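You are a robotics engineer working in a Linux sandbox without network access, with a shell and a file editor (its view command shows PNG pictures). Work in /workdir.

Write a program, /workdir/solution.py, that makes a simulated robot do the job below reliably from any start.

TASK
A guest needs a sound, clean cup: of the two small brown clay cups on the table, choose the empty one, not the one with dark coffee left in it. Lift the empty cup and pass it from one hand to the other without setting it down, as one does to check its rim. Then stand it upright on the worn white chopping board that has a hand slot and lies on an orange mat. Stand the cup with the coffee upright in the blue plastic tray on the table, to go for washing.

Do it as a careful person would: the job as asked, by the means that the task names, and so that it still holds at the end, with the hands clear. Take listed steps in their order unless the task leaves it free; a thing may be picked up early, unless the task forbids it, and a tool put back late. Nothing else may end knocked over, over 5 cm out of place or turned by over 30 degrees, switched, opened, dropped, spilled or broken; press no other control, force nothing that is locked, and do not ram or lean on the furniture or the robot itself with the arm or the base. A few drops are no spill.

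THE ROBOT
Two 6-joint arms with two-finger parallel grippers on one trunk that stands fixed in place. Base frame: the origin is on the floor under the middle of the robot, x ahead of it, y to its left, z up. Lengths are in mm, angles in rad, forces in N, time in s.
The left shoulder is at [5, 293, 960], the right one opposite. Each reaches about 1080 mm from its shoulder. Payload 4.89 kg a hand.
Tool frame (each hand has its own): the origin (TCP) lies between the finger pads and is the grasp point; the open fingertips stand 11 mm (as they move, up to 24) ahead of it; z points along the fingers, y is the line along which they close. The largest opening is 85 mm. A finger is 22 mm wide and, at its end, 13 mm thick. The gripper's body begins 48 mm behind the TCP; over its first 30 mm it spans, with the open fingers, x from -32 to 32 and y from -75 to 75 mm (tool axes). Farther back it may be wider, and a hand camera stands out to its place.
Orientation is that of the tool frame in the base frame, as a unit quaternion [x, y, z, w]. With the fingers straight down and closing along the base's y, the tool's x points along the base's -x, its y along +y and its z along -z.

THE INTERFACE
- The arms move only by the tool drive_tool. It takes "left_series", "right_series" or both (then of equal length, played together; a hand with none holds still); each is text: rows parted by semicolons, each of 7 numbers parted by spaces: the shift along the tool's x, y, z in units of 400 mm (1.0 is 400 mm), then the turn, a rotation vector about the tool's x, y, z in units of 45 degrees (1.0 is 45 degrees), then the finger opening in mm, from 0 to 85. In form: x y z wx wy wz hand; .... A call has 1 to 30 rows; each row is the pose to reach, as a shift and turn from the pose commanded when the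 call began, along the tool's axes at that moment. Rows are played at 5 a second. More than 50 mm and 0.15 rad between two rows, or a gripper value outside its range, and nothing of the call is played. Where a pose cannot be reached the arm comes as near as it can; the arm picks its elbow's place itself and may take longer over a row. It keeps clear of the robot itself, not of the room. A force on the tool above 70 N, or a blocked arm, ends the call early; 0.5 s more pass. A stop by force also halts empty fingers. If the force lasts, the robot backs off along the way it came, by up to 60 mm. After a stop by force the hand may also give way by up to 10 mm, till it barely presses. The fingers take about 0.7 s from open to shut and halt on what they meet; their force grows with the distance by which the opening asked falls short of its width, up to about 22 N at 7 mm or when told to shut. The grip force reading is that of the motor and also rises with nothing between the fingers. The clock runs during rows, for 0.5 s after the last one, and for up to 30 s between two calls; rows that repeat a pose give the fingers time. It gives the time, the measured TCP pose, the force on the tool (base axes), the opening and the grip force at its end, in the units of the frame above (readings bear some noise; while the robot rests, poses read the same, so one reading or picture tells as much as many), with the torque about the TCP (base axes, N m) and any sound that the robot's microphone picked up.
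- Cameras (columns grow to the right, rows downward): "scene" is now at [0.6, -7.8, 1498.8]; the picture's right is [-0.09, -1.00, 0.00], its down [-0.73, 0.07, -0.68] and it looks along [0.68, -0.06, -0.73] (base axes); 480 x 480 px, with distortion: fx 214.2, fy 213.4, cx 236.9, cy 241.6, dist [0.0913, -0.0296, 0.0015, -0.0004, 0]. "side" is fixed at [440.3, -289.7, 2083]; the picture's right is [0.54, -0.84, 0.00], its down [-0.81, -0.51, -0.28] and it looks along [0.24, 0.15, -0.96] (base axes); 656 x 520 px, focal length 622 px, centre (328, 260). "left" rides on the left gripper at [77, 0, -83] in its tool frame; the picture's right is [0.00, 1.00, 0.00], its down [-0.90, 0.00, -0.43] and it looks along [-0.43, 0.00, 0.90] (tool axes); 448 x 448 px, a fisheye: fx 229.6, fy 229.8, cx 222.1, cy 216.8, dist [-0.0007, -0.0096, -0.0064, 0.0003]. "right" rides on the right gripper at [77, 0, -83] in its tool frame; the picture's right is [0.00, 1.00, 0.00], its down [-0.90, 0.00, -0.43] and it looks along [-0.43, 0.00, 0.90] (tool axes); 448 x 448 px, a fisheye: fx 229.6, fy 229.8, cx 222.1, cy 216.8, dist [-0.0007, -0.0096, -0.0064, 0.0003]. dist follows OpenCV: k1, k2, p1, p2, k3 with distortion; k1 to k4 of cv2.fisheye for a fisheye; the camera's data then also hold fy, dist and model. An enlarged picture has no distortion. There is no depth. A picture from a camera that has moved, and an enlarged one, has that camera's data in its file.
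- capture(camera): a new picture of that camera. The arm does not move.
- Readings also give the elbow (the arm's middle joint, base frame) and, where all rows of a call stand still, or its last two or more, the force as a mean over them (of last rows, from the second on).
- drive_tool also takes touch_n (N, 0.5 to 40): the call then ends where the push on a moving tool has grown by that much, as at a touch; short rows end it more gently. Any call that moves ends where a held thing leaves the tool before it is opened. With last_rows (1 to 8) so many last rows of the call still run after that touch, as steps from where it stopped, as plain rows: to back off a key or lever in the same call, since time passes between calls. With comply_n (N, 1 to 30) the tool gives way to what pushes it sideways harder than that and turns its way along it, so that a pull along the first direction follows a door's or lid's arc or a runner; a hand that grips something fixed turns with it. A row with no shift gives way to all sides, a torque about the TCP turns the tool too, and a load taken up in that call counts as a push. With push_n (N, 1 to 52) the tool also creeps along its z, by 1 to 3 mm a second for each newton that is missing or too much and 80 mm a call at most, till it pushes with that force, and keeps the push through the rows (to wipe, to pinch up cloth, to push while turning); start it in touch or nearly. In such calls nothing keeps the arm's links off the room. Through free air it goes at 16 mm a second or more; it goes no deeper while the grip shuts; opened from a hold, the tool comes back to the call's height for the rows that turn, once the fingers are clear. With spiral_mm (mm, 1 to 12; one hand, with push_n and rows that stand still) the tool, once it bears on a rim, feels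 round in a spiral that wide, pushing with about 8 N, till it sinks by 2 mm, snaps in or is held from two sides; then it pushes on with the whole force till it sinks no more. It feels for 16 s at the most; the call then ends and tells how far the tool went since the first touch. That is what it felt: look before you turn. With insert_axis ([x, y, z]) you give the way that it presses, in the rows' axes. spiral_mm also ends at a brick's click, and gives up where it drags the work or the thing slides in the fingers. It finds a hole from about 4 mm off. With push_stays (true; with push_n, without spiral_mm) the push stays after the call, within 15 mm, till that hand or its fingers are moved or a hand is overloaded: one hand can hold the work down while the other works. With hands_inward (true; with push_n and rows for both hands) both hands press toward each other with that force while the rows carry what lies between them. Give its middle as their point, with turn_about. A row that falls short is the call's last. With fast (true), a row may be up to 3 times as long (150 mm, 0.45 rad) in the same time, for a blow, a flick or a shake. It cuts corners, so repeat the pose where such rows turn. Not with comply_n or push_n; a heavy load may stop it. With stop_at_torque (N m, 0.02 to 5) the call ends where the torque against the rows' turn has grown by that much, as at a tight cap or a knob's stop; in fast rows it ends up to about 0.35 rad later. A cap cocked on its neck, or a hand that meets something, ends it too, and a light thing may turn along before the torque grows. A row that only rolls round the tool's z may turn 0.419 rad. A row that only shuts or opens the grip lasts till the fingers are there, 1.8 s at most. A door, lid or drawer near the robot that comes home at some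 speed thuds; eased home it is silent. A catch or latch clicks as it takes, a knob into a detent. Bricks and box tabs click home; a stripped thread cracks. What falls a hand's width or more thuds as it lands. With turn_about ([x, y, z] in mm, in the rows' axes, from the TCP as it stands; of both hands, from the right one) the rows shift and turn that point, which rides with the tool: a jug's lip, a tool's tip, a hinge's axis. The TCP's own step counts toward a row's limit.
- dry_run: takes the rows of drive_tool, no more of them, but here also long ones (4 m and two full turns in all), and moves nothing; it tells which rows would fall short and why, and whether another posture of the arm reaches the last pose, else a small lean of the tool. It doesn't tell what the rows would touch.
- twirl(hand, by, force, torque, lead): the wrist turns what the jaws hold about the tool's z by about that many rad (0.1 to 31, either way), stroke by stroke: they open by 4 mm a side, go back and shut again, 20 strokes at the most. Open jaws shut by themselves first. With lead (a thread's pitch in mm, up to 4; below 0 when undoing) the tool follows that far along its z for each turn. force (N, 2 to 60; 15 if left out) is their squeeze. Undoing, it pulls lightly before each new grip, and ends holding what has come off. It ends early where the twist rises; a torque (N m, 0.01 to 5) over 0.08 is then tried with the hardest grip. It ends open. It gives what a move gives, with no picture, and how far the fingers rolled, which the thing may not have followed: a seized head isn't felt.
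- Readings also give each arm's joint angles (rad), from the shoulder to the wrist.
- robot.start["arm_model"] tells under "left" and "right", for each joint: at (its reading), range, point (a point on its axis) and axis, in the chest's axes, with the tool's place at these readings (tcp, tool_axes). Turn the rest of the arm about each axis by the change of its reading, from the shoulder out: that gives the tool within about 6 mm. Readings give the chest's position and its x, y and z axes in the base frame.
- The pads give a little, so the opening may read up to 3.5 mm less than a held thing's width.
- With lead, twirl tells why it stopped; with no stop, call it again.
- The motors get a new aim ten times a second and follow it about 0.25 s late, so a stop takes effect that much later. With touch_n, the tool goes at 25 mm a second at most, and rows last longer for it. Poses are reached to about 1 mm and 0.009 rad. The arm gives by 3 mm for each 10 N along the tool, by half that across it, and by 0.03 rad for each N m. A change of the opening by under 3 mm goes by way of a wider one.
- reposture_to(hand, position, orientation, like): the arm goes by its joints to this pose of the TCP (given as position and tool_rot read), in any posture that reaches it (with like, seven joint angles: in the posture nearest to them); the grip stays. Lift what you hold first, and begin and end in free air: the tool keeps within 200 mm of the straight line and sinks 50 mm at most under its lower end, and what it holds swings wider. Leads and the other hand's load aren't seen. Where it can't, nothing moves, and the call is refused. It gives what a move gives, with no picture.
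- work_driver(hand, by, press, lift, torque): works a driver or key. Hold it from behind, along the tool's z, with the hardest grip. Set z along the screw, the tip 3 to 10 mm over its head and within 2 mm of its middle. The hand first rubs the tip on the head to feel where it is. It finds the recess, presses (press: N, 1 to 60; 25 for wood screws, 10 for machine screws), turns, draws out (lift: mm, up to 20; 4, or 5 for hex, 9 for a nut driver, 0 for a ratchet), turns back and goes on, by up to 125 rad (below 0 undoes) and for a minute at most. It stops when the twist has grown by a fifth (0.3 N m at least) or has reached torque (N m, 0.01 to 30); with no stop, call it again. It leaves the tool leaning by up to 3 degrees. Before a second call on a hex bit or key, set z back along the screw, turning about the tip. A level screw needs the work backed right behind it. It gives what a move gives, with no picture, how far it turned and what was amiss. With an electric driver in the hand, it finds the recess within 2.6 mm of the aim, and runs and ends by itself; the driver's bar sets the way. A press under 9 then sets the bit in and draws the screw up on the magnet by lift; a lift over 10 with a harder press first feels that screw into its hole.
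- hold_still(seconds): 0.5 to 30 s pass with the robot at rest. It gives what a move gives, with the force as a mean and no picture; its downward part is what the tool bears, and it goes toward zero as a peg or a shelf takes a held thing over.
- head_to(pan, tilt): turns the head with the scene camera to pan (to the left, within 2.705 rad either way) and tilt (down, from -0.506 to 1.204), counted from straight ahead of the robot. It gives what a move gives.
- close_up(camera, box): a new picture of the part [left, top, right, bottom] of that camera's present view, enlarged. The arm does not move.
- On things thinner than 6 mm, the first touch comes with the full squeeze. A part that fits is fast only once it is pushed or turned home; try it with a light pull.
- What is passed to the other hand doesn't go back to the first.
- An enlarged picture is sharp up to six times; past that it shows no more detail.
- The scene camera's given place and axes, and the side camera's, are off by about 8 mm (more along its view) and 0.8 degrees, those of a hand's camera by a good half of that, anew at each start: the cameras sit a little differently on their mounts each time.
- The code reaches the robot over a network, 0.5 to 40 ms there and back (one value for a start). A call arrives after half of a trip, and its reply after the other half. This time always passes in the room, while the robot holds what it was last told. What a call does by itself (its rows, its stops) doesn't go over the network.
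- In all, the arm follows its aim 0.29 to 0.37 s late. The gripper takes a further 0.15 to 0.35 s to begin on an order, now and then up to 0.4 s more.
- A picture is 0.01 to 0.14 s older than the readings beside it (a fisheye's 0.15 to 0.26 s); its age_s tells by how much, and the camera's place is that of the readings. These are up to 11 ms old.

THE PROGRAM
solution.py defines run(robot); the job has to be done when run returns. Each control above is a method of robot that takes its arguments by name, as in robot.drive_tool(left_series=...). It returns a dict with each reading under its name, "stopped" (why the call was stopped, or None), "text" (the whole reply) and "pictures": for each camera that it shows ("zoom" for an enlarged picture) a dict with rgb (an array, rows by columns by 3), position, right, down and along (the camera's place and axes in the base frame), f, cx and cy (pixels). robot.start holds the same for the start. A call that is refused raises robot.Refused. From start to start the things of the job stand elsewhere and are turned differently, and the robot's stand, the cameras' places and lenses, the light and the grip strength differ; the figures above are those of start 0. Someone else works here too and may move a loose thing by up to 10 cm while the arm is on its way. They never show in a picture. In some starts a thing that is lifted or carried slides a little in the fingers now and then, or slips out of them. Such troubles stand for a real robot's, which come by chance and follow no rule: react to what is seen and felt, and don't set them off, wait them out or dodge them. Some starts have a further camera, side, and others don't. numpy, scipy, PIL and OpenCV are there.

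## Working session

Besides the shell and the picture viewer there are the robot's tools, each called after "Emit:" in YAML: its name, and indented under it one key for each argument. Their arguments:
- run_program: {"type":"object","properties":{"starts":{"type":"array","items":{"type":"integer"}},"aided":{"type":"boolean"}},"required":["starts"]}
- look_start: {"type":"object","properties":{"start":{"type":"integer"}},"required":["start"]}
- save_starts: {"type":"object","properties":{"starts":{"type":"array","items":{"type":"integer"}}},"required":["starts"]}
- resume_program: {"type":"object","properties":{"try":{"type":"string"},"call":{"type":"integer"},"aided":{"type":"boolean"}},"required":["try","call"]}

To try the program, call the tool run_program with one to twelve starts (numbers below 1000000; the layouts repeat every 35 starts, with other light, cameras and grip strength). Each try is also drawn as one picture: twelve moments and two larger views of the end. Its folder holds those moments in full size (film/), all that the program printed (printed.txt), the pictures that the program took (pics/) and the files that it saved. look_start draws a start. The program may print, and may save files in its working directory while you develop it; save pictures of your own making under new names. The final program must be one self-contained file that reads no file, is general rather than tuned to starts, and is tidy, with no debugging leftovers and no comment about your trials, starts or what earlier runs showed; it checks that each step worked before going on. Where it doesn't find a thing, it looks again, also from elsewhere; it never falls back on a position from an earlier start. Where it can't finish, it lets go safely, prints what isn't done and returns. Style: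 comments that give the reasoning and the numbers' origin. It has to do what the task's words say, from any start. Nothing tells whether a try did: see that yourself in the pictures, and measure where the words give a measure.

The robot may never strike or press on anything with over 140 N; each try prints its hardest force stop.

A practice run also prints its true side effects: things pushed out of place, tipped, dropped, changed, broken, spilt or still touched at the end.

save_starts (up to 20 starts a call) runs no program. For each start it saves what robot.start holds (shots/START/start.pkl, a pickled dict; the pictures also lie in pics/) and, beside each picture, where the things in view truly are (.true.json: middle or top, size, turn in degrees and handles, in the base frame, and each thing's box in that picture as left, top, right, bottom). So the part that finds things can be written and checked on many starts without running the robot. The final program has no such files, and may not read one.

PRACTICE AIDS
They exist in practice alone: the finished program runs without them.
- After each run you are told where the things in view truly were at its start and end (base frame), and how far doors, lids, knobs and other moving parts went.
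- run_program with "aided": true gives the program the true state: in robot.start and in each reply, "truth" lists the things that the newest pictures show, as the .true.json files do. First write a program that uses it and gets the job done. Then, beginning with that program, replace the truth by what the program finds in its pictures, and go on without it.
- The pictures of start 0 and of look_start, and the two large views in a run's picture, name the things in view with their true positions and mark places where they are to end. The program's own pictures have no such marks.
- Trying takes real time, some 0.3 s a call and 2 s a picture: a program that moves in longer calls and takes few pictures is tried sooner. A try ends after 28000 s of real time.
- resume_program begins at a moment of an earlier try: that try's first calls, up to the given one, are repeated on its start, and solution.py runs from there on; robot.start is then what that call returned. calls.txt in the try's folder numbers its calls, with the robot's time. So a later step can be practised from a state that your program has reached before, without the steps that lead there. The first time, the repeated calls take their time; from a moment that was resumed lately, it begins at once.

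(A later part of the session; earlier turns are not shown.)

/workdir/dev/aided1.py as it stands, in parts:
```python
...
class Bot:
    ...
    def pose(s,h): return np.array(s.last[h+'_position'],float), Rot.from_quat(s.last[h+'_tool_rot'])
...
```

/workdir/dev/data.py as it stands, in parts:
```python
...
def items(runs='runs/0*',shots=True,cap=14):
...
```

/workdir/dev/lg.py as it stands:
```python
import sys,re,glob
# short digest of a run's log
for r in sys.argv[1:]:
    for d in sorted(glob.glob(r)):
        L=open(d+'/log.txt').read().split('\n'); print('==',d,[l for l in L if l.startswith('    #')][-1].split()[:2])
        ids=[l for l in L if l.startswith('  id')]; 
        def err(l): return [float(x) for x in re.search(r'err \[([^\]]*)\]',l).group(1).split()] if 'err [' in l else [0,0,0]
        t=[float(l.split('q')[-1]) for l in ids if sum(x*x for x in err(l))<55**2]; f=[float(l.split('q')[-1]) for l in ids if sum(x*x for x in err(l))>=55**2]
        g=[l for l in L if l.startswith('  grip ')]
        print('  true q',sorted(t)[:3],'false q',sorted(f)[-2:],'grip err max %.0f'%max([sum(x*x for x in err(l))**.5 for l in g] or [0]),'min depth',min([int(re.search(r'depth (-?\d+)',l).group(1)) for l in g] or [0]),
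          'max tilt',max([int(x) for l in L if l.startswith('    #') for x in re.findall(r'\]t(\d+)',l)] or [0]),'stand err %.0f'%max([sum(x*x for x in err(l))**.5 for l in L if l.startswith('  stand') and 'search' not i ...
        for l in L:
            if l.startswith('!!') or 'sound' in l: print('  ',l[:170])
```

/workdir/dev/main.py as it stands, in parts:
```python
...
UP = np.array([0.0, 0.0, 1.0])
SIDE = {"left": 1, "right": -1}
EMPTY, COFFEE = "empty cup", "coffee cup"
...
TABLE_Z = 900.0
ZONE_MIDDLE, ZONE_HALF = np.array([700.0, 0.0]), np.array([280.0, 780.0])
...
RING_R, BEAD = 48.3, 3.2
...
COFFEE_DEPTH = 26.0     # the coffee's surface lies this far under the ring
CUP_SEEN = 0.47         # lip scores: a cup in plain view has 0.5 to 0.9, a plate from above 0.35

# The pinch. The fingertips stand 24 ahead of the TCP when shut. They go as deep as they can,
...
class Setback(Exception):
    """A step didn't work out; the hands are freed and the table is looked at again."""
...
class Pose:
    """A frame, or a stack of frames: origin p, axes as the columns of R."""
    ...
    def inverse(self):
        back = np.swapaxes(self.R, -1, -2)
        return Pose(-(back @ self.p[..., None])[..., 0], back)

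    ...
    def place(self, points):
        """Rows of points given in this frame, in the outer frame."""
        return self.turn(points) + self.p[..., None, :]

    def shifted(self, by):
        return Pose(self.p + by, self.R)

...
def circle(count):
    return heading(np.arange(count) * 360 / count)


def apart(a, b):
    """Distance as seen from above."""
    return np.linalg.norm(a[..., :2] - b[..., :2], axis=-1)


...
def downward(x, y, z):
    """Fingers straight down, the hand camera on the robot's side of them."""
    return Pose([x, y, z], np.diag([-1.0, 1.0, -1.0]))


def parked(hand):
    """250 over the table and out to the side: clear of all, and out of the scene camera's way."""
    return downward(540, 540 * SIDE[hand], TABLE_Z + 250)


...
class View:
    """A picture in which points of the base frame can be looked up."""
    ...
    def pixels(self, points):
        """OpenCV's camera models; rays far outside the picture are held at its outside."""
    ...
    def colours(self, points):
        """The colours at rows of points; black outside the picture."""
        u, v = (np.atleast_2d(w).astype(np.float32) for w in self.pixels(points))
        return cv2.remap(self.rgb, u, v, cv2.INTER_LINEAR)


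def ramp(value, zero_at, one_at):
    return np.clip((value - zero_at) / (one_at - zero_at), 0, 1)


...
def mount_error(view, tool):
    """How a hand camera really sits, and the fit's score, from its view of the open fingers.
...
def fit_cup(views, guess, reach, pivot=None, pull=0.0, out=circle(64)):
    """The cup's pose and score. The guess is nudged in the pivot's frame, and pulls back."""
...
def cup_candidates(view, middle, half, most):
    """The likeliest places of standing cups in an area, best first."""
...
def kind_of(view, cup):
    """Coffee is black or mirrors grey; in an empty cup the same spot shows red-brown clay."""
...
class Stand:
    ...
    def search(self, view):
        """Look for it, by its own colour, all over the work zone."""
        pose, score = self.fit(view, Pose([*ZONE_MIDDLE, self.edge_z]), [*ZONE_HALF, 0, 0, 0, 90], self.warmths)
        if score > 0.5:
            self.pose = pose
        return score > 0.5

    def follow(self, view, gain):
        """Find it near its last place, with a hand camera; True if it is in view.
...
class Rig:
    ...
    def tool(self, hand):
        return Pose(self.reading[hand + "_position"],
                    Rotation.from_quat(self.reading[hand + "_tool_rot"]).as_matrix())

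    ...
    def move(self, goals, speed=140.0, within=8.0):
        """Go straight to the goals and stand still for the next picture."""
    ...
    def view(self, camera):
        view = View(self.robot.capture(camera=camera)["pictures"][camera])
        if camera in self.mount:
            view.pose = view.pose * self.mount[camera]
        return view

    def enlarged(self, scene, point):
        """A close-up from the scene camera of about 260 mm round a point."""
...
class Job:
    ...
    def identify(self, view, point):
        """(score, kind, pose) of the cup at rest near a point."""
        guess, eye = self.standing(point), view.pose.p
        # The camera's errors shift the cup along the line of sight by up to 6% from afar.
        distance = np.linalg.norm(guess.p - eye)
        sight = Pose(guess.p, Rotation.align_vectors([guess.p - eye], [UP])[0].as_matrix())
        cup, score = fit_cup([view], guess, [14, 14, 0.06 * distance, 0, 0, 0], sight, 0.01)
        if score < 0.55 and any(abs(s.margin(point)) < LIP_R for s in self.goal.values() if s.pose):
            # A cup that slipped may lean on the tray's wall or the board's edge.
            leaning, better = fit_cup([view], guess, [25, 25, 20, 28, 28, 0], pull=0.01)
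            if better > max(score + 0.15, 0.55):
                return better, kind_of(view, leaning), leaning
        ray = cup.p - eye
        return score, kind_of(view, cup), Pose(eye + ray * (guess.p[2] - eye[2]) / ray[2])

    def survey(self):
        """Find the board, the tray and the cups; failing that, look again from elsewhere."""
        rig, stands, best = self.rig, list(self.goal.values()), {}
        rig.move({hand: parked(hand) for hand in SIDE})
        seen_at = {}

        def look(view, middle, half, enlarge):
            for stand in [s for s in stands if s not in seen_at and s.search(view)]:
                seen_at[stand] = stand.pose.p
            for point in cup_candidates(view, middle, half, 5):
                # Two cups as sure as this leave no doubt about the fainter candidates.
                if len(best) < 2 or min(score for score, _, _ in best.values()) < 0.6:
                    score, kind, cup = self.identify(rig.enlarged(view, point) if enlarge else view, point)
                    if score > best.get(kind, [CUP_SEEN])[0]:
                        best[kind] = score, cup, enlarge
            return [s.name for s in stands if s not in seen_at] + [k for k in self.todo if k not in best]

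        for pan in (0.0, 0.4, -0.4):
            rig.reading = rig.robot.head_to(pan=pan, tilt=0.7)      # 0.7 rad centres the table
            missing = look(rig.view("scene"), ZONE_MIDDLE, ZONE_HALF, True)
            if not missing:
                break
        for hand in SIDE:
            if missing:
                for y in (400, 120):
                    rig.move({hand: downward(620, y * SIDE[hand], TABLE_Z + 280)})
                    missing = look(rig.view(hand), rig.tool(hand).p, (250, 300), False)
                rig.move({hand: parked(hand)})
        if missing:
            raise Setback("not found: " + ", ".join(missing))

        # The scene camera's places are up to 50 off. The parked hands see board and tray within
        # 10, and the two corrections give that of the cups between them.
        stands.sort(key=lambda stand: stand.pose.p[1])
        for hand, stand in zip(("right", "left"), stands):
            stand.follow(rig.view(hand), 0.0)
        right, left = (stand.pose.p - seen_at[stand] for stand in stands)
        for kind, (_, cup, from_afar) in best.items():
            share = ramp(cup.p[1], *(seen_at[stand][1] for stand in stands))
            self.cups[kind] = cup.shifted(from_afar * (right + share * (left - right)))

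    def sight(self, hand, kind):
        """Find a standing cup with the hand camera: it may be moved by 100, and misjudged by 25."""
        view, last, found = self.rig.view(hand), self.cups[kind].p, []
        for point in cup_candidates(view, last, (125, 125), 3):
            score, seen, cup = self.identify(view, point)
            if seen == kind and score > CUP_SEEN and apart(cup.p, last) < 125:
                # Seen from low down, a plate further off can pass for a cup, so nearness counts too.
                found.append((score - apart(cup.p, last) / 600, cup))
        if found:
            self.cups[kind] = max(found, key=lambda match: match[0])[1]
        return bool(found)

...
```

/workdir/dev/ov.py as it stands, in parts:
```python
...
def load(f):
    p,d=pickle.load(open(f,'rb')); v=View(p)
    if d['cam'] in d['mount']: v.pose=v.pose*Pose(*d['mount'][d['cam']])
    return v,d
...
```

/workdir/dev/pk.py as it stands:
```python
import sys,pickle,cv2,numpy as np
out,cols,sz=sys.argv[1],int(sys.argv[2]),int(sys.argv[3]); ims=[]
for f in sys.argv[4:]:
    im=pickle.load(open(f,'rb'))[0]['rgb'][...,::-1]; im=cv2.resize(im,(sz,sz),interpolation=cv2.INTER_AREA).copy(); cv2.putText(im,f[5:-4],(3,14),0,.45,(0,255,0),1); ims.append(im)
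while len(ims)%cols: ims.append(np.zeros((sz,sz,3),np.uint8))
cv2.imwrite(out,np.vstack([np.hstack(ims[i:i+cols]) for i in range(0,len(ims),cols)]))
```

```bash
cd /workdir; python dev/lg.py 'runs/016_*'
```

```text
== runs/016_start35 ['#84', 't133.8']
  true q [0.34, 0.56, 0.59] false q [0.39, 0.54] grip err max 4 min depth 24 max tilt 3 stand err 14
== runs/016_start36 ['#84', 't137.0']
  true q [0.6, 0.7, 0.75] false q [0.38, 0.47] grip err max 5 min depth 17 max tilt 4 stand err 9
== runs/016_start37 ['#82', 't133.6']
  true q [0.44, 0.45, 0.57] false q [] grip err max 5 min depth 23 max tilt 3 stand err 14
== runs/016_start38 ['#86', 't137.1']
  true q [0.52, 0.53, 0.62] false q [0.38, 0.55] grip err max 3 min depth 24 max tilt 3 stand err 11
== runs/016_start39 ['#87', 't140.5']
  true q [0.39, 0.43, 0.53] false q [0.26, 0.57] grip err max 4 min depth 23 max tilt 3 stand err 26
== runs/016_start40 ['#85', 't136.3']
  true q [0.35, 0.55, 0.57] false q [0.24, 0.52] grip err max 4 min depth 23 max tilt 4 stand err 14
== runs/016_start41 ['#83', 't140.1']
  true q [0.49, 0.68, 0.7] false q [0.16, 0.64] grip err max 4 min depth 19 max tilt 4 stand err 12
== runs/016_start42 ['#84', 't137.0']
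  true q [0.56, 0.59, 0.63] false q [0.38, 0.44] grip err max 4 min depth 23 max tilt 3 stand err 22
== runs/016_start43 ['#82', 't136.6']
  true q [0.34, 0.47, 0.72] false q [] grip err max 5 min depth 16 max tilt 3 stand err 10
== runs/016_start44 ['#79', 't130.9']
  true q [0.63, 0.63, 0.69] false q [] grip err max 6 min depth 23 max tilt 3 stand err 29
== runs/016_start45 ['#90', 't141.5']
  true q [0.24, 0.37, 0.38] false q [0.38, 0.46] grip err max 3 min depth 23 max tilt 4 stand err 8
== runs/016_start46 ['#121', 't172.0']
  true q [0.31, 0.44, 0.61] false q [0.41, 0.53] grip err max 4 min depth 23 max tilt 3 stand err 11
```

```bash
cd /workdir; grep -E '^  id|^>|bearing|stand' runs/016_start46/log.txt | cut -c1-120 | head -75; echo; grep -B4 -A2 'q0.64' runs/016_start41/log.txt | cut -c1-130|head -30
```

```text
> work
> survey
  stand chopping board [696.9 362.6 911. ] err [-27.1 -10.4] q1.00 search
  stand tray [ 690.7 -409.9  929. ] err [-9.3  0.1] q0.76 search
  id empty cup [693.7 -27.7 949. ] err [-18.3  -1.7   0. ] tilt 0.0/0 q0.70
  id empty cup [ 733.1 -149.5  949. ] err [-17.9  -0.5   0. ] tilt 0.0/0 q0.72
  id coffee cup [917.6 -42.  949. ] err [166.6 107.    0. ] tilt 0.0/0 q0.41
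  id empty cup [731.  737.1 949. ] err [ 19.  763.1   0. ] tilt 0.0/0 q0.20
  id empty cup [ 892.  -679.7  949. ] err [ 141.  -530.7    0. ] tilt 0.0/0 q0.09
  id empty cup [702.7 -32.  949. ] err [-9.3 -6.   0. ] tilt 0.0/0 q0.70
  id empty cup [ 745.1 -150.5  949. ] err [-5.9 -1.5  0. ] tilt 0.0/0 q0.66
  id empty cup [927.7 -46.2 949. ] err [176.7 102.8   0. ] tilt 0.0/0 q0.38
  id empty cup [867.2 -15.  949. ] err [155.2  11.    0. ] tilt 0.0/0 q0.29
  id empty cup [759.7 777.5 949. ] err [ 47.7 803.5   0. ] tilt 0.0/0 q0.21
  id empty cup [686.4 -25.1 949. ] err [-25.6   0.9   0. ] tilt 0.0/0 q0.76
  id empty cup [ 726.7 -145.1  949. ] err [-24.3   3.9   0. ] tilt 0.0/0 q0.73
  id empty cup [902.7 -45.6 949. ] err [151.7 103.4   0. ] tilt 0.0/0 q0.37
  id empty cup [ 887.9 -677.   949. ] err [ 136.9 -528.     0. ] tilt 0.0/0 q0.12
  id empty cup [851.6 -15.7 949. ] err [139.6  10.3   0. ] tilt 0.0/0 q0.28
  id empty cup [709.  -26.6 949. ] err [-3.  -0.6  0. ] tilt 0.0/0 q0.75
  id coffee cup [ 748.1 -145.1  949. ] err [-2.9  3.9  0. ] tilt 0.0/0 q0.61
  stand tray [ 690.7 -409.9  929. ] err [-9.3  0.1] q0.66 0.69
  stand chopping board [723.3 372.7 911. ] err [-0.7 -0.3] q0.93 0.62
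> pick right empty cup -18.0 65.0
  bearing -118
  id empty cup [710.5 -26.9 949. ] err [-1.5 -0.9  0. ] tilt 0.0/0 q0.79
  id empty cup [ 747.3 -148.9  949. ] err [-3.7  0.1  0. ] tilt 0.0/0 q0.44
  id empty cup [709.3 -27.3 949. ] err [-2.7 -1.3  0. ] tilt 0.0/0 q0.66
  id empty cup [ 748.6 -149.8  949. ] err [-2.4 -0.8  0. ] tilt 0.0/0 q0.31
  id empty cup [872.6 -20.  949. ] err [160.6   6.    0. ] tilt 0.0/0 q0.34
> take right
> hand_over right left
> take left
> deliver left empty cup
  stand chopping board [723.3 372.7 911. ] err [-0.7 -0.3] q0.27 0.26
  stand chopping board [723.3 372.7 911. ] err [-0.7 -0.3] q0.23 0.23
  stand chopping board [723.3 372.7 911. ] err [-0.7 -0.3] q0.32 0.31
  stand chopping board [723.3 372.7 911. ] err [-0.7 -0.3] q0.54 0.57
  stand chopping board [723.3 372.7 911. ] err [-0.7 -0.3] q0.72 0.73
> lower left
  id empty cup [724.1 373.9 960. ] err [-0.9  0.9  0. ] tilt 0.0/0 q0.89
> survey
  stand chopping board [697.1 362.9 911. ] err [-26.9 -10.1] q0.97 search
  stand tray [ 689.3 -409.6  929. ] err [-10.7   0.4] q0.76 search
  id empty cup [696.6 360.8 960. ] err [-28.4 -12.2   0. ] tilt 0.0/0 q0.85
  id empty cup [ 733.8 -149.3  949. ] err [-17.2  -0.3   0. ] tilt 0.0/0 q0.73
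  id coffee cup [917.6 -41.2 949. ] err [166.6 107.8   0. ] tilt 0.0/0 q0.41
  id empty cup [731.9 737.9 949. ] err [  6.9 364.9 -11. ] tilt 0.0/0 q0.24
  id empty cup [857.7 -16.9 949. ] err [106.7 132.1   0. ] tilt 0.0/0 q0.31
  id empty cup [706.1 361.3 960. ] err [-18.9 -11.7   0. ] tilt 0.0/0 q0.82
  id empty cup [ 743.8 -153.4  949. ] err [-7.2 -4.4  0. ] tilt 0.0/0 q0.75
  id coffee cup [930.7 -43.8 949. ] err [179.7 105.2   0. ] tilt 0.0/0 q0.40
  id empty cup [729.7 736.6 949. ] err [  4.7 363.6 -11. ] tilt 0.0/0 q0.17
  id empty cup [868.4 -17.  949. ] err [117.4 132.    0. ] tilt 0.0/0 q0.30
  id empty cup [692.9 362.5 960. ] err [-32.1 -10.5   0. ] tilt 0.0/0 q0.85
  id empty cup [ 725.3 -144.4  949. ] err [-25.7   4.6   0. ] tilt 0.0/0 q0.61
  id coffee cup [908.1 -39.8 949. ] err [157.1 109.2   0. ] tilt 0.0/0 q0.40
  id empty cup [847.6 -16.1 949. ] err [ 96.6 132.9   0. ] tilt 0.0/0 q0.31
  id empty cup [722.  371.5 960. ] err [-3.  -1.5  0. ] tilt 0.0/0 q0.88
  id empty cup [722.3 367.1 960. ] err [-2.7 -5.9  0. ] tilt 0.0/0 q0.91
  id coffee cup [ 746.9 -149.8  949. ] err [-4.1 -0.8  0. ] tilt 0.0/0 q0.67
  stand tray [ 689.3 -409.6  929. ] err [-10.7   0.4] q0.66 0.72
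  stand chopping board [719.4 368.4 911. ] err [-4.6 -4.6] q0.78 0.39
> pick right coffee cup 0.0 15.0
  bearing -180
  id coffee cup [ 747.6 -149.2  949. ] err [-3.4 -0.2  0. ] tilt 0.0/0 q0.75
  id coffee cup [ 747.  -147.6  949. ] err [-4.   1.4  0. ] tilt 0.0/0 q0.61
  id empty cup [902.1 -41.2 949. ] err [151.1 107.8   0. ] tilt 0.0/0 q0.53
> take right
> deliver right coffee cup
  stand tray [ 689.3 -409.6  929. ] err [-10.7   0.4] q0.17 0.12
  stand tray [ 689.3 -409.6  929. ] err [-10.7   0.4] q0.51 0.50
  stand tray [ 689.3 -409.6  929. ] err [-10.7   0.4] q0.57 0.49
> lower right
  id coffee cup [ 689.8 -409.5  953. ] err [-1.2 -0.5  0. ] tilt 0.0/0 q0.88

  grip left 1 err [-0.   0.1 -3.2] tilt 0.2/3 depth 30 ['0.96', '0.99']
  stand chopping board [667.5 372.2 911. ] err [-6.5 -0.8] q0.48 0.50
    #45 t74.3 l[670 417 979] w8.1 g24 F[-0.3  0.   0.5] [666, 371, 964]t3 [705, -129, 926]t0   
  grip left 1 err [ 0.8  0.7 -2.8] tilt 0.2/3 depth 30 ['0.93', '0.97']
  stand chopping board [667.5 372.2 911. ] err [-6.5 -0.8] q0.64 0.68
> lower left
    #47 t79.2 l[670 417 953] w8.1 g24 F[ 1.2 -0.7  0.4] [667, 371, 938]t3 [705, -129, 926]t0 touch stopped in row 17 (left hand): 
--
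  id coffee cup [ 703.7 -128.8  949. ] err [-1.3  0.2  0. ] tilt 0.0/0 q0.82
  id empty cup [ 624.7 -227.9  949. ] err [-80.3 -98.9   0. ] tilt 0.0/0 q0.16
    #61 t98.5 r[ 638 -127  998] w32.3 g0 F[ 0.3 -0.9  0.2] [667, 370, 937]t0 [705, -129, 926]t0   
  id coffee cup [ 704.5 -128.1  949. ] err [-0.5  0.9  0. ] tilt 0.0/0 q0.70
  id empty cup [857.4 -31.7 949. ] err [152.4  97.3   0. ] tilt 0.0/0 q0.64
> take right
    #63 t102.7 r[ 657 -129  952] w32.3 g0 F[-0.2  1.  -0.2] [667, 370, 937]t0 [705, -129, 926]t0 touch  
```

```bash
cd /workdir; ls runs/016_start46 | grep pkl | head -30 | tr '\n' ' '; python dev/pk.py dev/m.png 4 330 runs/016_start46/p006_scene.pkl runs/016_start46/p007_zoom.pkl runs/016_start46/p008_zoom.pkl runs/016_start46/p009_zoom.pkl runs/016_start45/p006_scene.pkl runs/016_start45/p007_zoom.pkl runs/016_start45/p008_zoom.pkl runs/012_start11/p008_zoom.pkl
```

```text
p002_left.pkl p003_right.pkl p006_scene.pkl p007_zoom.pkl p008_zoom.pkl p009_zoom.pkl p010_zoom.pkl p011_zoom.pkl p013_scene.pkl p014_zoom.pkl p015_zoom.pkl p016_zoom.pkl p017_zoom.pkl p018_zoom.pkl p020_scene.pkl p021_zoom.pkl p022_zoom.pkl p023_zoom.pkl p024_zoom.pkl p025_zoom.pkl p027_left.pkl p029_left.pkl p031_right.pkl p032_left.pkl p035_right.pkl p037_right.pkl p042_right.pkl p044_right.pkl p046_right.pkl p047_left.pkl 
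```

View /workdir/dev/m.png

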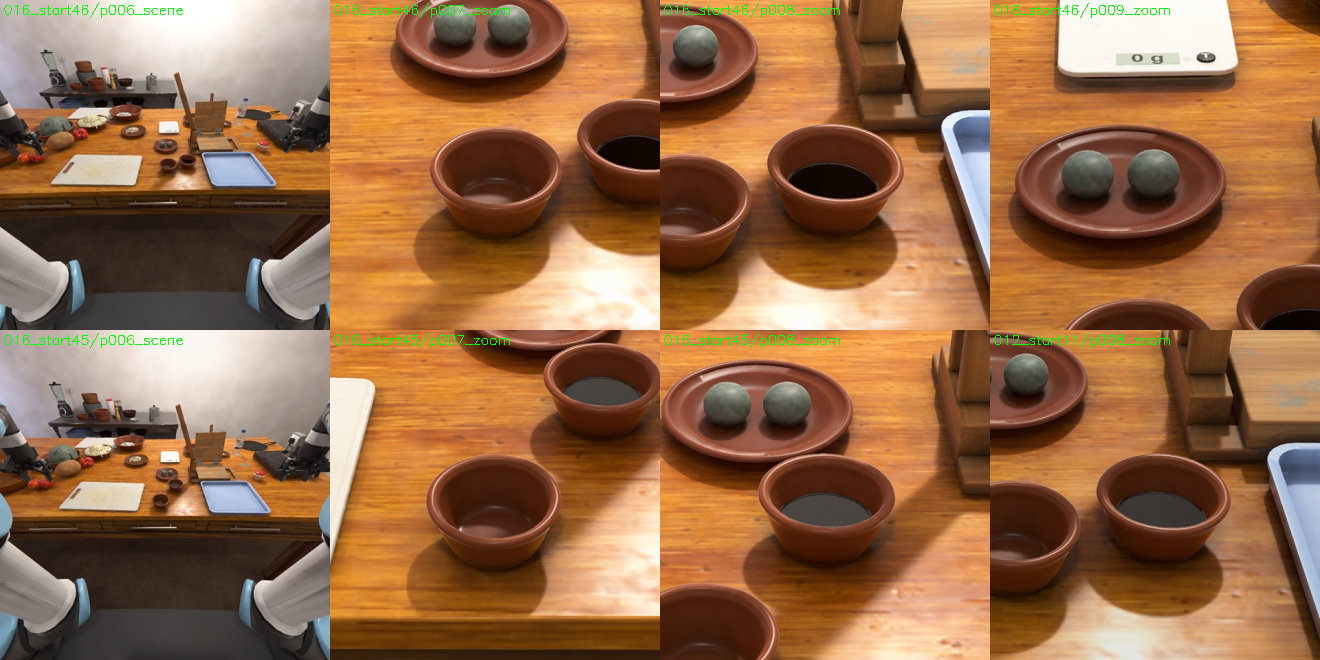

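```bash
cd /workdir; python - <<'E'
import pickle
p,m=pickle.load(open('runs/016_start46/p008_zoom.pkl','rb'))
print(m.keys()); print(m['truth']); print(m['where'], m['cups'])
E
grep -n "def kind_of" -A12 dev/main.py; ls shots | wc -l
```

```text
dict_keys(['stopped', 'text', 'time', 'left_position', 'left_tool_rot', 'left_force', 'left_wrist_torque', 'left_grip_width', 'left_finger_force', 'left_joint angles', 'left_elbow', 'right_position', 'right_tool_rot', 'right_force', 'right_wrist_torque', 'right_grip_width', 'right_finger_force', 'right_joint angles', 'right_elbow', 'chest position', 'chest axes', 'head pan, tilt', 'truth', 'cam', 'where', 'mount', 'held', 'cups'])
[{'name': 'clay salsa cup', 'centre': [712.0, -26.0, 926.0], 'size': [104.0, 101.0, 52.0], 'yaw': 4.0, 'tilt': 0, 'foot_top_z': [900.0, 952.0]}, {'name': 'worn chopping board', 'top': [724.0, 373.0, 911.0], 'size': [280.0, 200.0], 'yaw': -93.0}, {'name': 'clay salsa cup', 'centre': [751.0, -149.0, 926.0], 'size': [104.0, 101.0, 52.0], 'yaw': 173.0, 'tilt': 0, 'foot_top_z': [900.0, 952.0]}, {'name': 'plastic tray', 'centre': [700.0, -410.0, 914.0], 'size': [310.0, 290.0, 29.0], 'yaw': -90.0, 'tilt': 0, 'foot_top_z': [900.0, 929.0]}, {'name': 'non-slip mat', 'centre': [758.0, 488.0, 901.0], 'size': [290.0, 175.0, 2.0], 'yaw': -85.0, 'tilt': 0, 'foot_top_z': [900.0, 902.0]}, {'name': 'worn chopping board', 'centre': [724.0, 373.0, 906.0], 'size': [450.0, 270.0, 9.0], 'yaw': -93.0, 'tilt': 0, 'foot_top_z': [902.0, 911.0]}, {'name': 'fourth table drawer', 'centre': [734.0, -515.0, 782.0], 'handles': [[534.0, -515.0, 810.0]], 'moves': 'slides', 'axis': [-1.0, 0.0, 0.0], 'now': 0.0, 'shut_open': [0.0, 330.0]}, {'name': 'second table drawer', 'centre': [734.0, 635.0, 782.0], 'handles': [[534.0, 635.0, 810.0]],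 'moves': 'slides', 'axis': [-1.0, 0.0, 0.0], 'now': 0.0, 'shut_open': [0.0, 330.0]}, {'name': 'plum tomato', 'centre': [822.0, 784.0, 929.0], 'corners': [[861.0, 783.0, 928.0], [851.0, 810.0, 928.0], [784.0, 788.0, 929.0], [802.0, 754.0, 925.0]], 'top_z': 957.0}, {'name': 'kitchen timer dial', 'centre': [910.0, -670.0, 948.0], 'moves': 'turns', 'axis': [0.0, 0.0, -1.0], 'pivot': [910.0, -670.0, 939.0], 'now': 0.0, 'shut_open': [0.0, 355.0]}]
['survey'] {}
299:def kind_of(view, cup):
300-    """Coffee is black or mirrors grey; in an empty cup the same spot shows red-brown clay."""
301-    spots = np.vstack([r * circle(24) for r in (8, 16, 24, 30)]) - COFFEE_DEPTH * UP
302-    eye = (cup.inverse() * Pose(view.pose.p)).p
303-    at_lip = spots + (eye - spots) * COFFEE_DEPTH / (COFFEE_DEPTH + eye[2])
304-    clear = np.linalg.norm(at_lip, axis=1) < 38     # the rest is behind the near wall
305-    rgb = view.colours(cup.place(spots))[0]
306-    colourless = rgb[:, 0] - rgb[:, 2] < 0.06 * rgb.sum(-1) + 10
307-    # A dark finger may cover up to half of the spot, so it takes more than that.
308-    return COFFEE if np.sum(colourless & clear) > 0.65 * np.sum(clear) else EMPTY
309-
310-
311-class Stand:
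40
```

```bash
cd /workdir; cat > dev/kinds.py <<'E'
import sys,glob,pickle,numpy as np
from multiprocessing import Pool
exec(open('dev/main.py').read())
def one(f):
    p,m=pickle.load(open(f,'rb')); cups=[t for t in m['truth'] if 'cup' in t['name'] and 'centre' in t]
    if len(cups)!=2 or m['cam']=='scene' or 'calibrate' in m['where'] or m['held']: return []
    v=View(p); out=[]
    if m['cam'] in m['mount']: v.pose=v.pose*Pose(*m['mount'][m['cam']])
    for lab,t in zip((EMPTY,COFFEE),cups):
        if t['tilt']>3: continue
        g=Pose(np.array(t['centre'])+[0,0,23]); u,w=v.pixels(g.p); H,W=v.rgb.shape[:2]
        d=np.linalg.norm(g.p-v.pose.p)
        if not(0.2*W<u<0.8*W and 0.2*H<w<0.8*H) or (m['cam']!='zoom' and d>420): continue
        sight=Pose(g.p,Rotation.align_vectors([g.p-v.pose.p],[UP])[0].as_matrix())
        r=14 if m['cam']!='zoom' else 35
        cup,s=fit_cup([v],g,[r,r,0.06*d,0,0,0],sight,0.01)
        if s<0.42: continue
        spots=np.vstack([r*circle(24) for r in (8,16,24,30)])-COFFEE_DEPTH*UP
        eye=(cup.inverse()*Pose(v.pose.p)).p
        at=spots+(eye-spots)*COFFEE_DEPTH/(COFFEE_DEPTH+eye[2]); clear=np.linalg.norm(at,axis=1)<38
        out.append(dict(f=f,cam=m['cam'],lab=lab,s=s,spot=v.colours(cup.place(spots))[0][clear],rim=v.colours(cup.place(RING_R*circle(48)))[0],old=kind_of(v,cup),cup=cup.p,where=m['where']))
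    return out
if __name__=='__main__':
    fs=sorted(sum([glob.glob(a) for a in sys.argv[2:]],[]))
    with Pool(2) as P: D=sum(P.map(one,fs,8),[])
    pickle.dump(D,open(sys.argv[1],'wb')); print(len(fs),len(D))
E
time python dev/kinds.py dev/kinds.pkl 'runs/01[2-6]_*/p*.pkl'
python - <<'E'
import pickle,numpy as np
np.set_printoptions(precision=2,suppress=True,linewidth=200)
D=pickle.load(open('/workdir/dev/kinds.pkl','rb'))
print('wrong',[(d['f'][5:],d['lab'],round(float(d['s']),2)) for d in D if d['old']!=d['lab']])
for cam in('zoom','hand'):
  for lab in('empty cup','coffee cup'):
    S=[d for d in D if d['lab']==lab and (d['cam']=='zoom')==(cam=='zoom') and len(d['spot'])>5]
    med=np.array([np.median(d['spot'],0) for d in S]); rim=np.array([np.median(d['rim'],0) for d in S])
    rb=np.array([np.median(d['spot'][:,0]-d['spot'][:,2]) for d in S]); rr=np.array([np.median(d['rim'][:,0]-d['rim'][:,2]) for d in S])
    q=[0,2,10,50,90,98,100]
    print(cam,lab,len(S),'\n R-B',np.percentile(rb,q),'\n rel',np.percentile(rb/rr,q),'\n R',np.percentile(med[:,0],q),'\n rimRB',np.percentile(rr,q), '\n n',np.percentile([len(d['spot']) for d in S],q))
E
```

```text
1789 648
wrong [('013_start14/p013_right.pkl', 'coffee cup', 0.42), ('014_start22/p034_right.pkl', 'coffee cup', 0.48), ('014_start25/p008_zoom.pkl', 'coffee cup', 0.62), ('014_start25/p066_zoom.pkl', 'coffee cup', 0.6), ('014_start26/p015_right.pkl', 'coffee cup', 0.47), ('015_start28/p015_right.pkl', 'coffee cup', 0.55), ('015_start28/p037_right.pkl', 'coffee cup', 0.58), ('015_start29/p018_right.pkl', 'coffee cup', 0.48), ('015_start33/p023_right.pkl', 'coffee cup', 0.59), ('016_start35/p015_right.pkl', 'coffee cup', 0.42), ('016_start40/p020_right.pkl', 'coffee cup', 0.54), ('016_start41/p015_right.pkl', 'coffee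 cup', 0.58), ('016_start46/p008_zoom.pkl', 'coffee cup', 0.72), ('016_start46/p015_zoom.pkl', 'coffee cup', 0.73), ('016_start46/p022_zoom.pkl', 'coffee cup', 0.7), ('016_start46/p035_right.pkl', 'coffee cup', 0.44), ('016_start46/p077_zoom.pkl', 'coffee cup', 0.72), ('016_start46/p084_zoom.pkl', 'coffee cup', 0.73), ('016_start46/p091_zoom.pkl', 'coffee cup', 0.69)]
zoom empty cup 129 
 R-B [43.   44.4  46.14 51.95 56.96 58.38 61.97] 
 rel [0.52 0.56 0.6  0.63 0.67 0.68 0.69] 
 R [53.32 56.38 58.51 67.55 75.63 78.68 81.96] 
 rimRB [ 67.26  68.18  71.92  82.84  91.67  97.55 101.31] 
 n [36.   37.   40.   46.   65.   68.88 73.  ]
zoom coffee cup 132 
 R-B [ 0.    1.84  3.98  6.53 11.   15.06 16.  ] 
 rel [0.   0.02 0.05 0.08 0.14 0.18 0.2 ] 
 R [ 0.25  7.95 25.08 56.74 73.66 78.27 83.91] 
 rimRB [ 63.08  68.37  72.86  80.71  91.96  95.78 102.91] 
 n [37.   38.62 42.   48.   56.9  63.   66.  ]
hand empty cup 203 
 R-B [22.14 32.49 38.95 48.17 61.02 68.32 74.72] 
 rel [0.41 0.49 0.52 0.59 0.66 0.7  0.81] 
 R [ 47.3   50.83  57.84  79.5  130.2  155.82 167.16] 
 rimRB [ 53.75  57.63  67.21  79.17 106.5  118.75 125.18] 
 n [17.   39.08 65.   70.   91.8  94.   96.  ]
hand coffee cup 174 
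 R-B [-8.31 -1.76  0.36  7.   13.2  17.16 24.09] 
 rel [-0.09 -0.02  0.    0.08  0.15  0.26  0.36] 
 R [  1.96  11.32  26.39  39.64  71.58  90.83 115.61] 
 rimRB [ 46.26  58.16  66.91  88.23 103.67 110.41 116.48] 
 n [ 7.  16.  56.8 84.  88.7 89.  90. ]
real	1m32.272s
user	2m55.399s
sys	0m4.328s
```

```bash
cd /workdir; python - <<'E'
import pickle,numpy as np
np.set_printoptions(precision=2,suppress=True,linewidth=200)
D=pickle.load(open('/workdir/dev/kinds.pkl','rb'))
for pc in (35,50,60,70):
  print('pct',pc)
  for lab in('empty cup','coffee cup'):
    S=[d for d in D if d['lab']==lab and len(d['spot'])]
    v=np.array([np.percentile(d['spot'][:,0]-d['spot'][:,2],pc)/np.median(d['rim'][:,0]-d['rim'][:,2]) for d in S])
    o=np.argsort(v if lab[0]=='e' else -v)[:5]
    print('  ',lab,[(S[i]['f'][9:-4],round(float(v[i]),2),round(float(S[i]['s']),2),len(S[i]['spot'])) for i in o])
print([ (d['f'],d['s']) for d in D if len(d['spot'])==0])
E
```

```text
pct 35
   empty cup [('start7/p043_right', 0.37, 0.47, 34), ('start26/p019_right', 0.38, 0.59, 69), ('start22/p103_left', 0.4, 0.65, 78), ('start22/p075_left', 0.4, 0.68, 78), ('start35/p015_right', 0.41, 0.58, 71)]
   coffee cup [('start46/p035_right', 0.34, 0.44, 47), ('start33/p021_right', 0.34, 0.62, 3), ('start29/p018_right', 0.31, 0.48, 27), ('start39/p020_right', 0.27, 0.51, 5), ('start15/p018_right', 0.24, 0.44, 7)]
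pct 50
   empty cup [('start26/p019_right', 0.41, 0.59, 69), ('start35/p015_right', 0.46, 0.58, 71), ('start22/p103_left', 0.48, 0.65, 78), ('start46/p126_left', 0.48, 0.79, 68), ('start32/p013_right', 0.48, 0.76, 75)]
   coffee cup [('start46/p035_right', 0.36, 0.44, 47), ('start33/p021_right', 0.36, 0.62, 3), ('start29/p018_right', 0.34, 0.48, 27), ('start14/p013_right', 0.3, 0.42, 41), ('start39/p020_right', 0.29, 0.51, 5)]
pct 60
   empty cup [('start26/p019_right', 0.45, 0.59, 69), ('start35/p015_right', 0.48, 0.58, 71), ('start46/p126_left', 0.5, 0.79, 68), ('start32/p013_right', 0.51, 0.76, 75), ('start37/p020_right', 0.52, 0.63, 66)]
   coffee cup [('start46/p035_right', 0.39, 0.44, 47), ('start33/p021_right', 0.38, 0.62, 3), ('start29/p018_right', 0.34, 0.48, 27), ('start14/p013_right', 0.32, 0.42, 41), ('start39/p020_right', 0.3, 0.51, 5)]
pct 70
   empty cup [('start35/p015_right', 0.5, 0.58, 71), ('start37/p020_right', 0.53, 0.63, 66), ('start28/p106_zoom', 0.54, 0.8, 46), ('start11/p015_right', 0.55, 0.57, 65), ('start32/p013_right', 0.56, 0.76, 75)]
   coffee cup [('start46/p035_right', 0.41, 0.44, 47), ('start33/p021_right', 0.41, 0.62, 3), ('start14/p013_right', 0.37, 0.42, 41), ('start29/p018_right', 0.34, 0.48, 27), ('start39/p020_right', 0.32, 0.51, 5)]
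[('runs/014_start22/p034_right.pkl', np.float32(0.4835432)), ('runs/014_start26/p015_right.pkl', np.float32(0.46830398)), ('runs/015_start28/p015_right.pkl', np.float32(0.5535292)), ('runs/015_start28/p037_right.pkl', np.float32(0.58251226)), ('runs/015_start33/p023_right.pkl', np.float32(0.5927968)), ('runs/016_start35/p015_right.pkl', np.float32(0.42256296)), ('runs/016_start40/p020_right.pkl', np.float32(0.54170287)), ('runs/016_start41/p015_right.pkl', np.float32(0.57551897))]
```

```bash
cd /workdir; python - <<'E'
s=open('dev/main.py').read()
old=s[s.index('def kind_of(view, cup):'):s.index('class Stand:')]
new='''def kind_of(view, cup):
    """Which cup it is, by the spot where coffee would lie; None if the near wall hides that."""
    spots = np.vstack([r * circle(24) for r in (8, 16, 24, 30)]) - COFFEE_DEPTH * UP
    eye = (cup.inverse() * Pose(view.pose.p)).p
    at_lip = spots + (eye - spots) * COFFEE_DEPTH / (COFFEE_DEPTH + eye[2])
    spots = spots[np.linalg.norm(at_lip, axis=1) < 38]      # 7 inside the cup's mouth
    if len(spots) < 15:
        return None
    # Red less blue: shaded clay keeps 0.6 of the lip's, coffee 0.1, be it black or mirroring
    # grey. A dark finger may cover half of the spot, hence a percentile over the median.
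    spot, lip = (view.colours(cup.place(p))[0] @ [1, 0, -1] for p in (spots, RING_R * circle(48)))
    return EMPTY if np.percentile(spot, 60) > 0.38 * np.median(lip) else COFFEE


'''
s=s.replace(old,new)
s=s.replace("                    if score > best.get(kind, [CUP_SEEN])[0]:","                    if kind and score > best.get(kind, [CUP_SEEN])[0]:")
open('dev/main.py','w').write(s)
E
python dev/kinds.py dev/kinds.pkl 'runs/01[2-6]_*/p*.pkl'
python - <<'E'
import pickle,numpy as np
D=pickle.load(open('/workdir/dev/kinds.pkl','rb'))
print('wrong',[(d['f'][5:],d['lab'],d['old'],round(float(d['s']),2)) for d in D if d['old']!=d['lab']])
# score distribution of the target cup
for cam in ('zoom','hand'):
  for lab in('empty cup','coffee cup'):
    s=sorted((round(float(d['s']),2),d['f'][9:-4],d['where'][-1]) for d in D if d['lab']==lab and (d['cam']=='zoom')==(cam=='zoom') and d['old'])
    print(cam,lab,s[:6])
E
```

```text
1789 648
wrong [('013_start15/p018_right.pkl', 'coffee cup', None, 0.44), ('014_start22/p034_right.pkl', 'coffee cup', None, 0.48), ('014_start26/p015_right.pkl', 'coffee cup', None, 0.47), ('015_start28/p015_right.pkl', 'coffee cup', None, 0.55), ('015_start28/p037_right.pkl', 'coffee cup', None, 0.58), ('015_start33/p021_right.pkl', 'coffee cup', None, 0.62), ('015_start33/p023_right.pkl', 'coffee cup', None, 0.59), ('016_start35/p015_right.pkl', 'coffee cup', None, 0.42), ('016_start39/p020_right.pkl', 'coffee cup', None, 0.51), ('016_start40/p020_right.pkl', 'coffee cup', None, 0.54), ('016_start41/p013_right.pkl', 'coffee cup', None, 0.54), ('016_start41/p015_right.pkl', 'coffee cup', None, 0.58), ('016_start46/p035_right.pkl', 'coffee cup', 'empty cup', 0.44)]
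zoom empty cup [(0.62, 'start40/p007_zoom', 'survey'), (0.64, 'start28/p007_zoom', 'survey'), (0.66, 'start16/p008_zoom', 'survey'), (0.68, 'start18/p007_zoom', 'survey'), (0.68, 'start22/p026_zoom', 'survey'), (0.68, 'start39/p008_zoom', 'survey')]
zoom coffee cup [(0.48, 'start23/p008_zoom', 'survey'), (0.49, 'start23/p057_zoom', 'survey'), (0.5, 'start33/p064_zoom', 'survey'), (0.52, 'start21/p008_zoom', 'survey'), (0.53, 'start33/p008_zoom', 'survey'), (0.53, 'start34/p008_zoom', 'survey')]
hand empty cup [(0.44, 'start31/p086_left', 'survey'), (0.44, 'start7/p089_left', 'survey'), (0.45, 'start31/p056_left', 'survey'), (0.47, 'start7/p043_right', 'sight'), (0.48, 'start26/p017_right', 'sight'), (0.48, 'start33/p091_left', 'survey')]
hand coffee cup [(0.42, 'start14/p013_right', 'sight'), (0.42, 'start15/p016_right', 'sight'), (0.44, 'start15/p021_right', 'sight'), (0.44, 'start46/p035_right', 'sight'), (0.46, 'start35/p013_right', 'sight'), (0.47, 'start18/p084_right', 'survey')]
```

```bash
cd /workdir; cat > dev/handlook.py <<'E'
import sys,glob,pickle,json,numpy as np
from multiprocessing import Pool
exec(open('dev/main.py').read())
class R: pass
def one(a):
    s,cam=a
    st=pickle.load(open(f'shots/{s}/start.pkl','rb')); r=R(); r.start=st; job=Job(r)
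    T=json.load(open(glob.glob(f'shots/{s}/pics/*scene.true.json')[0])); T=T if isinstance(T,list) else [v for v in T.values() if isinstance(v,list)][0]
    for f in glob.glob(f'shots/{s}/pics/*.true.json'):
        t=json.load(open(f)); t=t if isinstance(t,list) else [v for v in t.values() if isinstance(v,list)][0]; T=T+t
    cups=np.array([t['centre'] for t in T if 'cup' in t['name'] and 'centre' in t])
    v=View(st['pictures'][cam]); tool=job.rig.tool(cam); v.pose=v.pose*mount_error(v,tool)[0]; out=[]
    for p in cup_candidates(v,tool.p+[150,0,0],(330,330),5):
        sc,k,c=job.identify(v,p); d=c.p-v.pose.p
        out.append((s,cam,round(float(sc),2),k,bool(apart(cups,c.p).min()<25),c.p[:2].round().tolist(),round(float(np.degrees(np.arctan2(-d[2],np.hypot(*d[:2])))))))
    return out
if __name__=='__main__':
    with Pool(2) as P: D=sum(P.map(one,[(s,c) for s in range(40) for c in SIDE]),[])
    print('false',*sorted([d for d in D if not d[4]],key=lambda d:-d[2])[:10],sep='\n')
    print('true',np.percentile([d[2] for d in D if d[4] and d[3]],[0,10,25,50,90]))
E
time python dev/handlook.py; grep -h '^  id' runs/01[2-6]_*/log.txt | python -c "
import sys,re
v=[]
for l in sys.stdin:
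    m=re.search(r'err \[([^\]]*)\]',l)
    if m and sum(float(x)**2 for x in m.group(1).split())>55**2 and 'coffee' in l: v.append(float(l.split('q')[-1]))
print(len(v),sorted(v)[-12:])"
```

```text
false
(24, 'right', 0.49, 'coffee cup', False, [947.0, -8.0], 32)
(27, 'right', 0.49, 'coffee cup', False, [980.0, -62.0], 28)
(2, 'right', 0.48, 'coffee cup', False, [1001.0, -15.0], 29)
(5, 'right', 0.48, 'coffee cup', False, [970.0, -25.0], 26)
(14, 'right', 0.48, 'coffee cup', False, [986.0, -60.0], 31)
(25, 'right', 0.48, 'coffee cup', False, [920.0, -117.0], 27)
(33, 'right', 0.48, 'coffee cup', False, [942.0, -13.0], 32)
(37, 'left', 0.48, 'empty cup', False, [978.0, 31.0], 31)
(0, 'right', 0.47, 'empty cup', False, [922.0, -112.0], 27)
(22, 'right', 0.47, 'coffee cup', False, [882.0, -13.0], 30)
true [0.25  0.381 0.51  0.655 0.81 ]
22 [0.37, 0.37, 0.38, 0.38, 0.38, 0.38, 0.39, 0.4, 0.4, 0.4, 0.41, 0.41]
real	1m5.790s
user	1m50.799s
sys	0m14.050s
```

```bash
cd /workdir; python - <<'E'
s=open('dev/main.py').read()
old=s[s.index('    def survey(self):'):s.index('    def sight(self, hand, kind):')]
new='''    def survey(self):
        """Find the board, the tray and the cups; in doubt, look again from elsewhere."""
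        rig, stands, best, seen_at = self.rig, list(self.goal.values()), {}, {}

        def lacking(least):
            return ([stand.name for stand in stands if stand not in seen_at]
                    + [kind for kind in self.goal if best.get(kind, [0])[0] < least])

        def look(view, middle, half, enlarge):
            for stand in [s for s in stands if s not in seen_at and s.search(view)]:
                seen_at[stand] = stand.pose.p
            for point in cup_candidates(view, middle, half, 5):
                if lacking(CUP_SURE):
                    score, kind, cup = self.identify(rig.enlarged(view, point) if enlarge else view, point)
                    if kind and score > best.get(kind, [CUP_SEEN])[0]:
                        best[kind] = score, cup, enlarge

        rig.move({hand: parked(hand) for hand in SIDE})
        for pan in (0.0, 0.4, -0.4):
            if lacking(CUP_SURE):
                rig.reading = rig.robot.head_to(pan=pan, tilt=0.7)      # 0.7 rad centres the table
                look(rig.view("scene"), ZONE_MIDDLE, ZONE_HALF, True)
        for hand in SIDE:
            for y in (120, 400):
                if lacking(CUP_SURE):
                    rig.move({hand: downward(620, y * SIDE[hand], TABLE_Z + 280)})
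                    look(rig.view(hand), rig.tool(hand).p, (280, 300), False)
            if apart(rig.tool(hand).p, parked(hand).p) > 20:
                rig.move({hand: parked(hand)})
        if lacking(CUP_SEEN):
            raise Setback("not found: " + ", ".join(lacking(CUP_SEEN)))

        # At a slant and from a metre away, the scene camera's 0.8 degrees shift places by tens
        # of mm. The parked hands look straight down on board and tray from a third as far, and
        # their two corrections give that of the cups between them.
        stands.sort(key=lambda stand: stand.pose.p[1])
        for hand, stand in zip(("right", "left"), stands):
            stand.follow(rig.view(hand), 0.0)
        right, left = (stand.pose.p - seen_at[stand] for stand in stands)
        for kind, (_, cup, from_afar) in best.items():
            share = ramp(cup.p[1], *(seen_at[stand][1] for stand in stands))
            self.cups[kind] = cup.shifted(from_afar * (right + share * (left - right)))

'''
s=s.replace(old,new)
s=s.replace('''CUP_SEEN = 0.47         # lip scores: a cup in plain view has 0.5 to 0.9, a plate from above 0.35
''','''# Lip scores, the share of the outline that fits: a cup shows over half of it even among
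# fingers and shadows, while a wider clay plate can lend it one arc, about 0.4.
CUP_SEEN, CUP_SURE = 0.47, 0.56
''')
s=s.replace("if score < 0.55 and any(","if score < CUP_SURE and any(").replace("max(score + 0.15, 0.55)","max(score + 0.15, CUP_SURE)")
open('dev/main.py','w').write(s)
E
cat dev/main.py dev/debug.py > solution.py; python -c "import ast;ast.parse(open('solution.py').read())"
```

```text
(no output)
```

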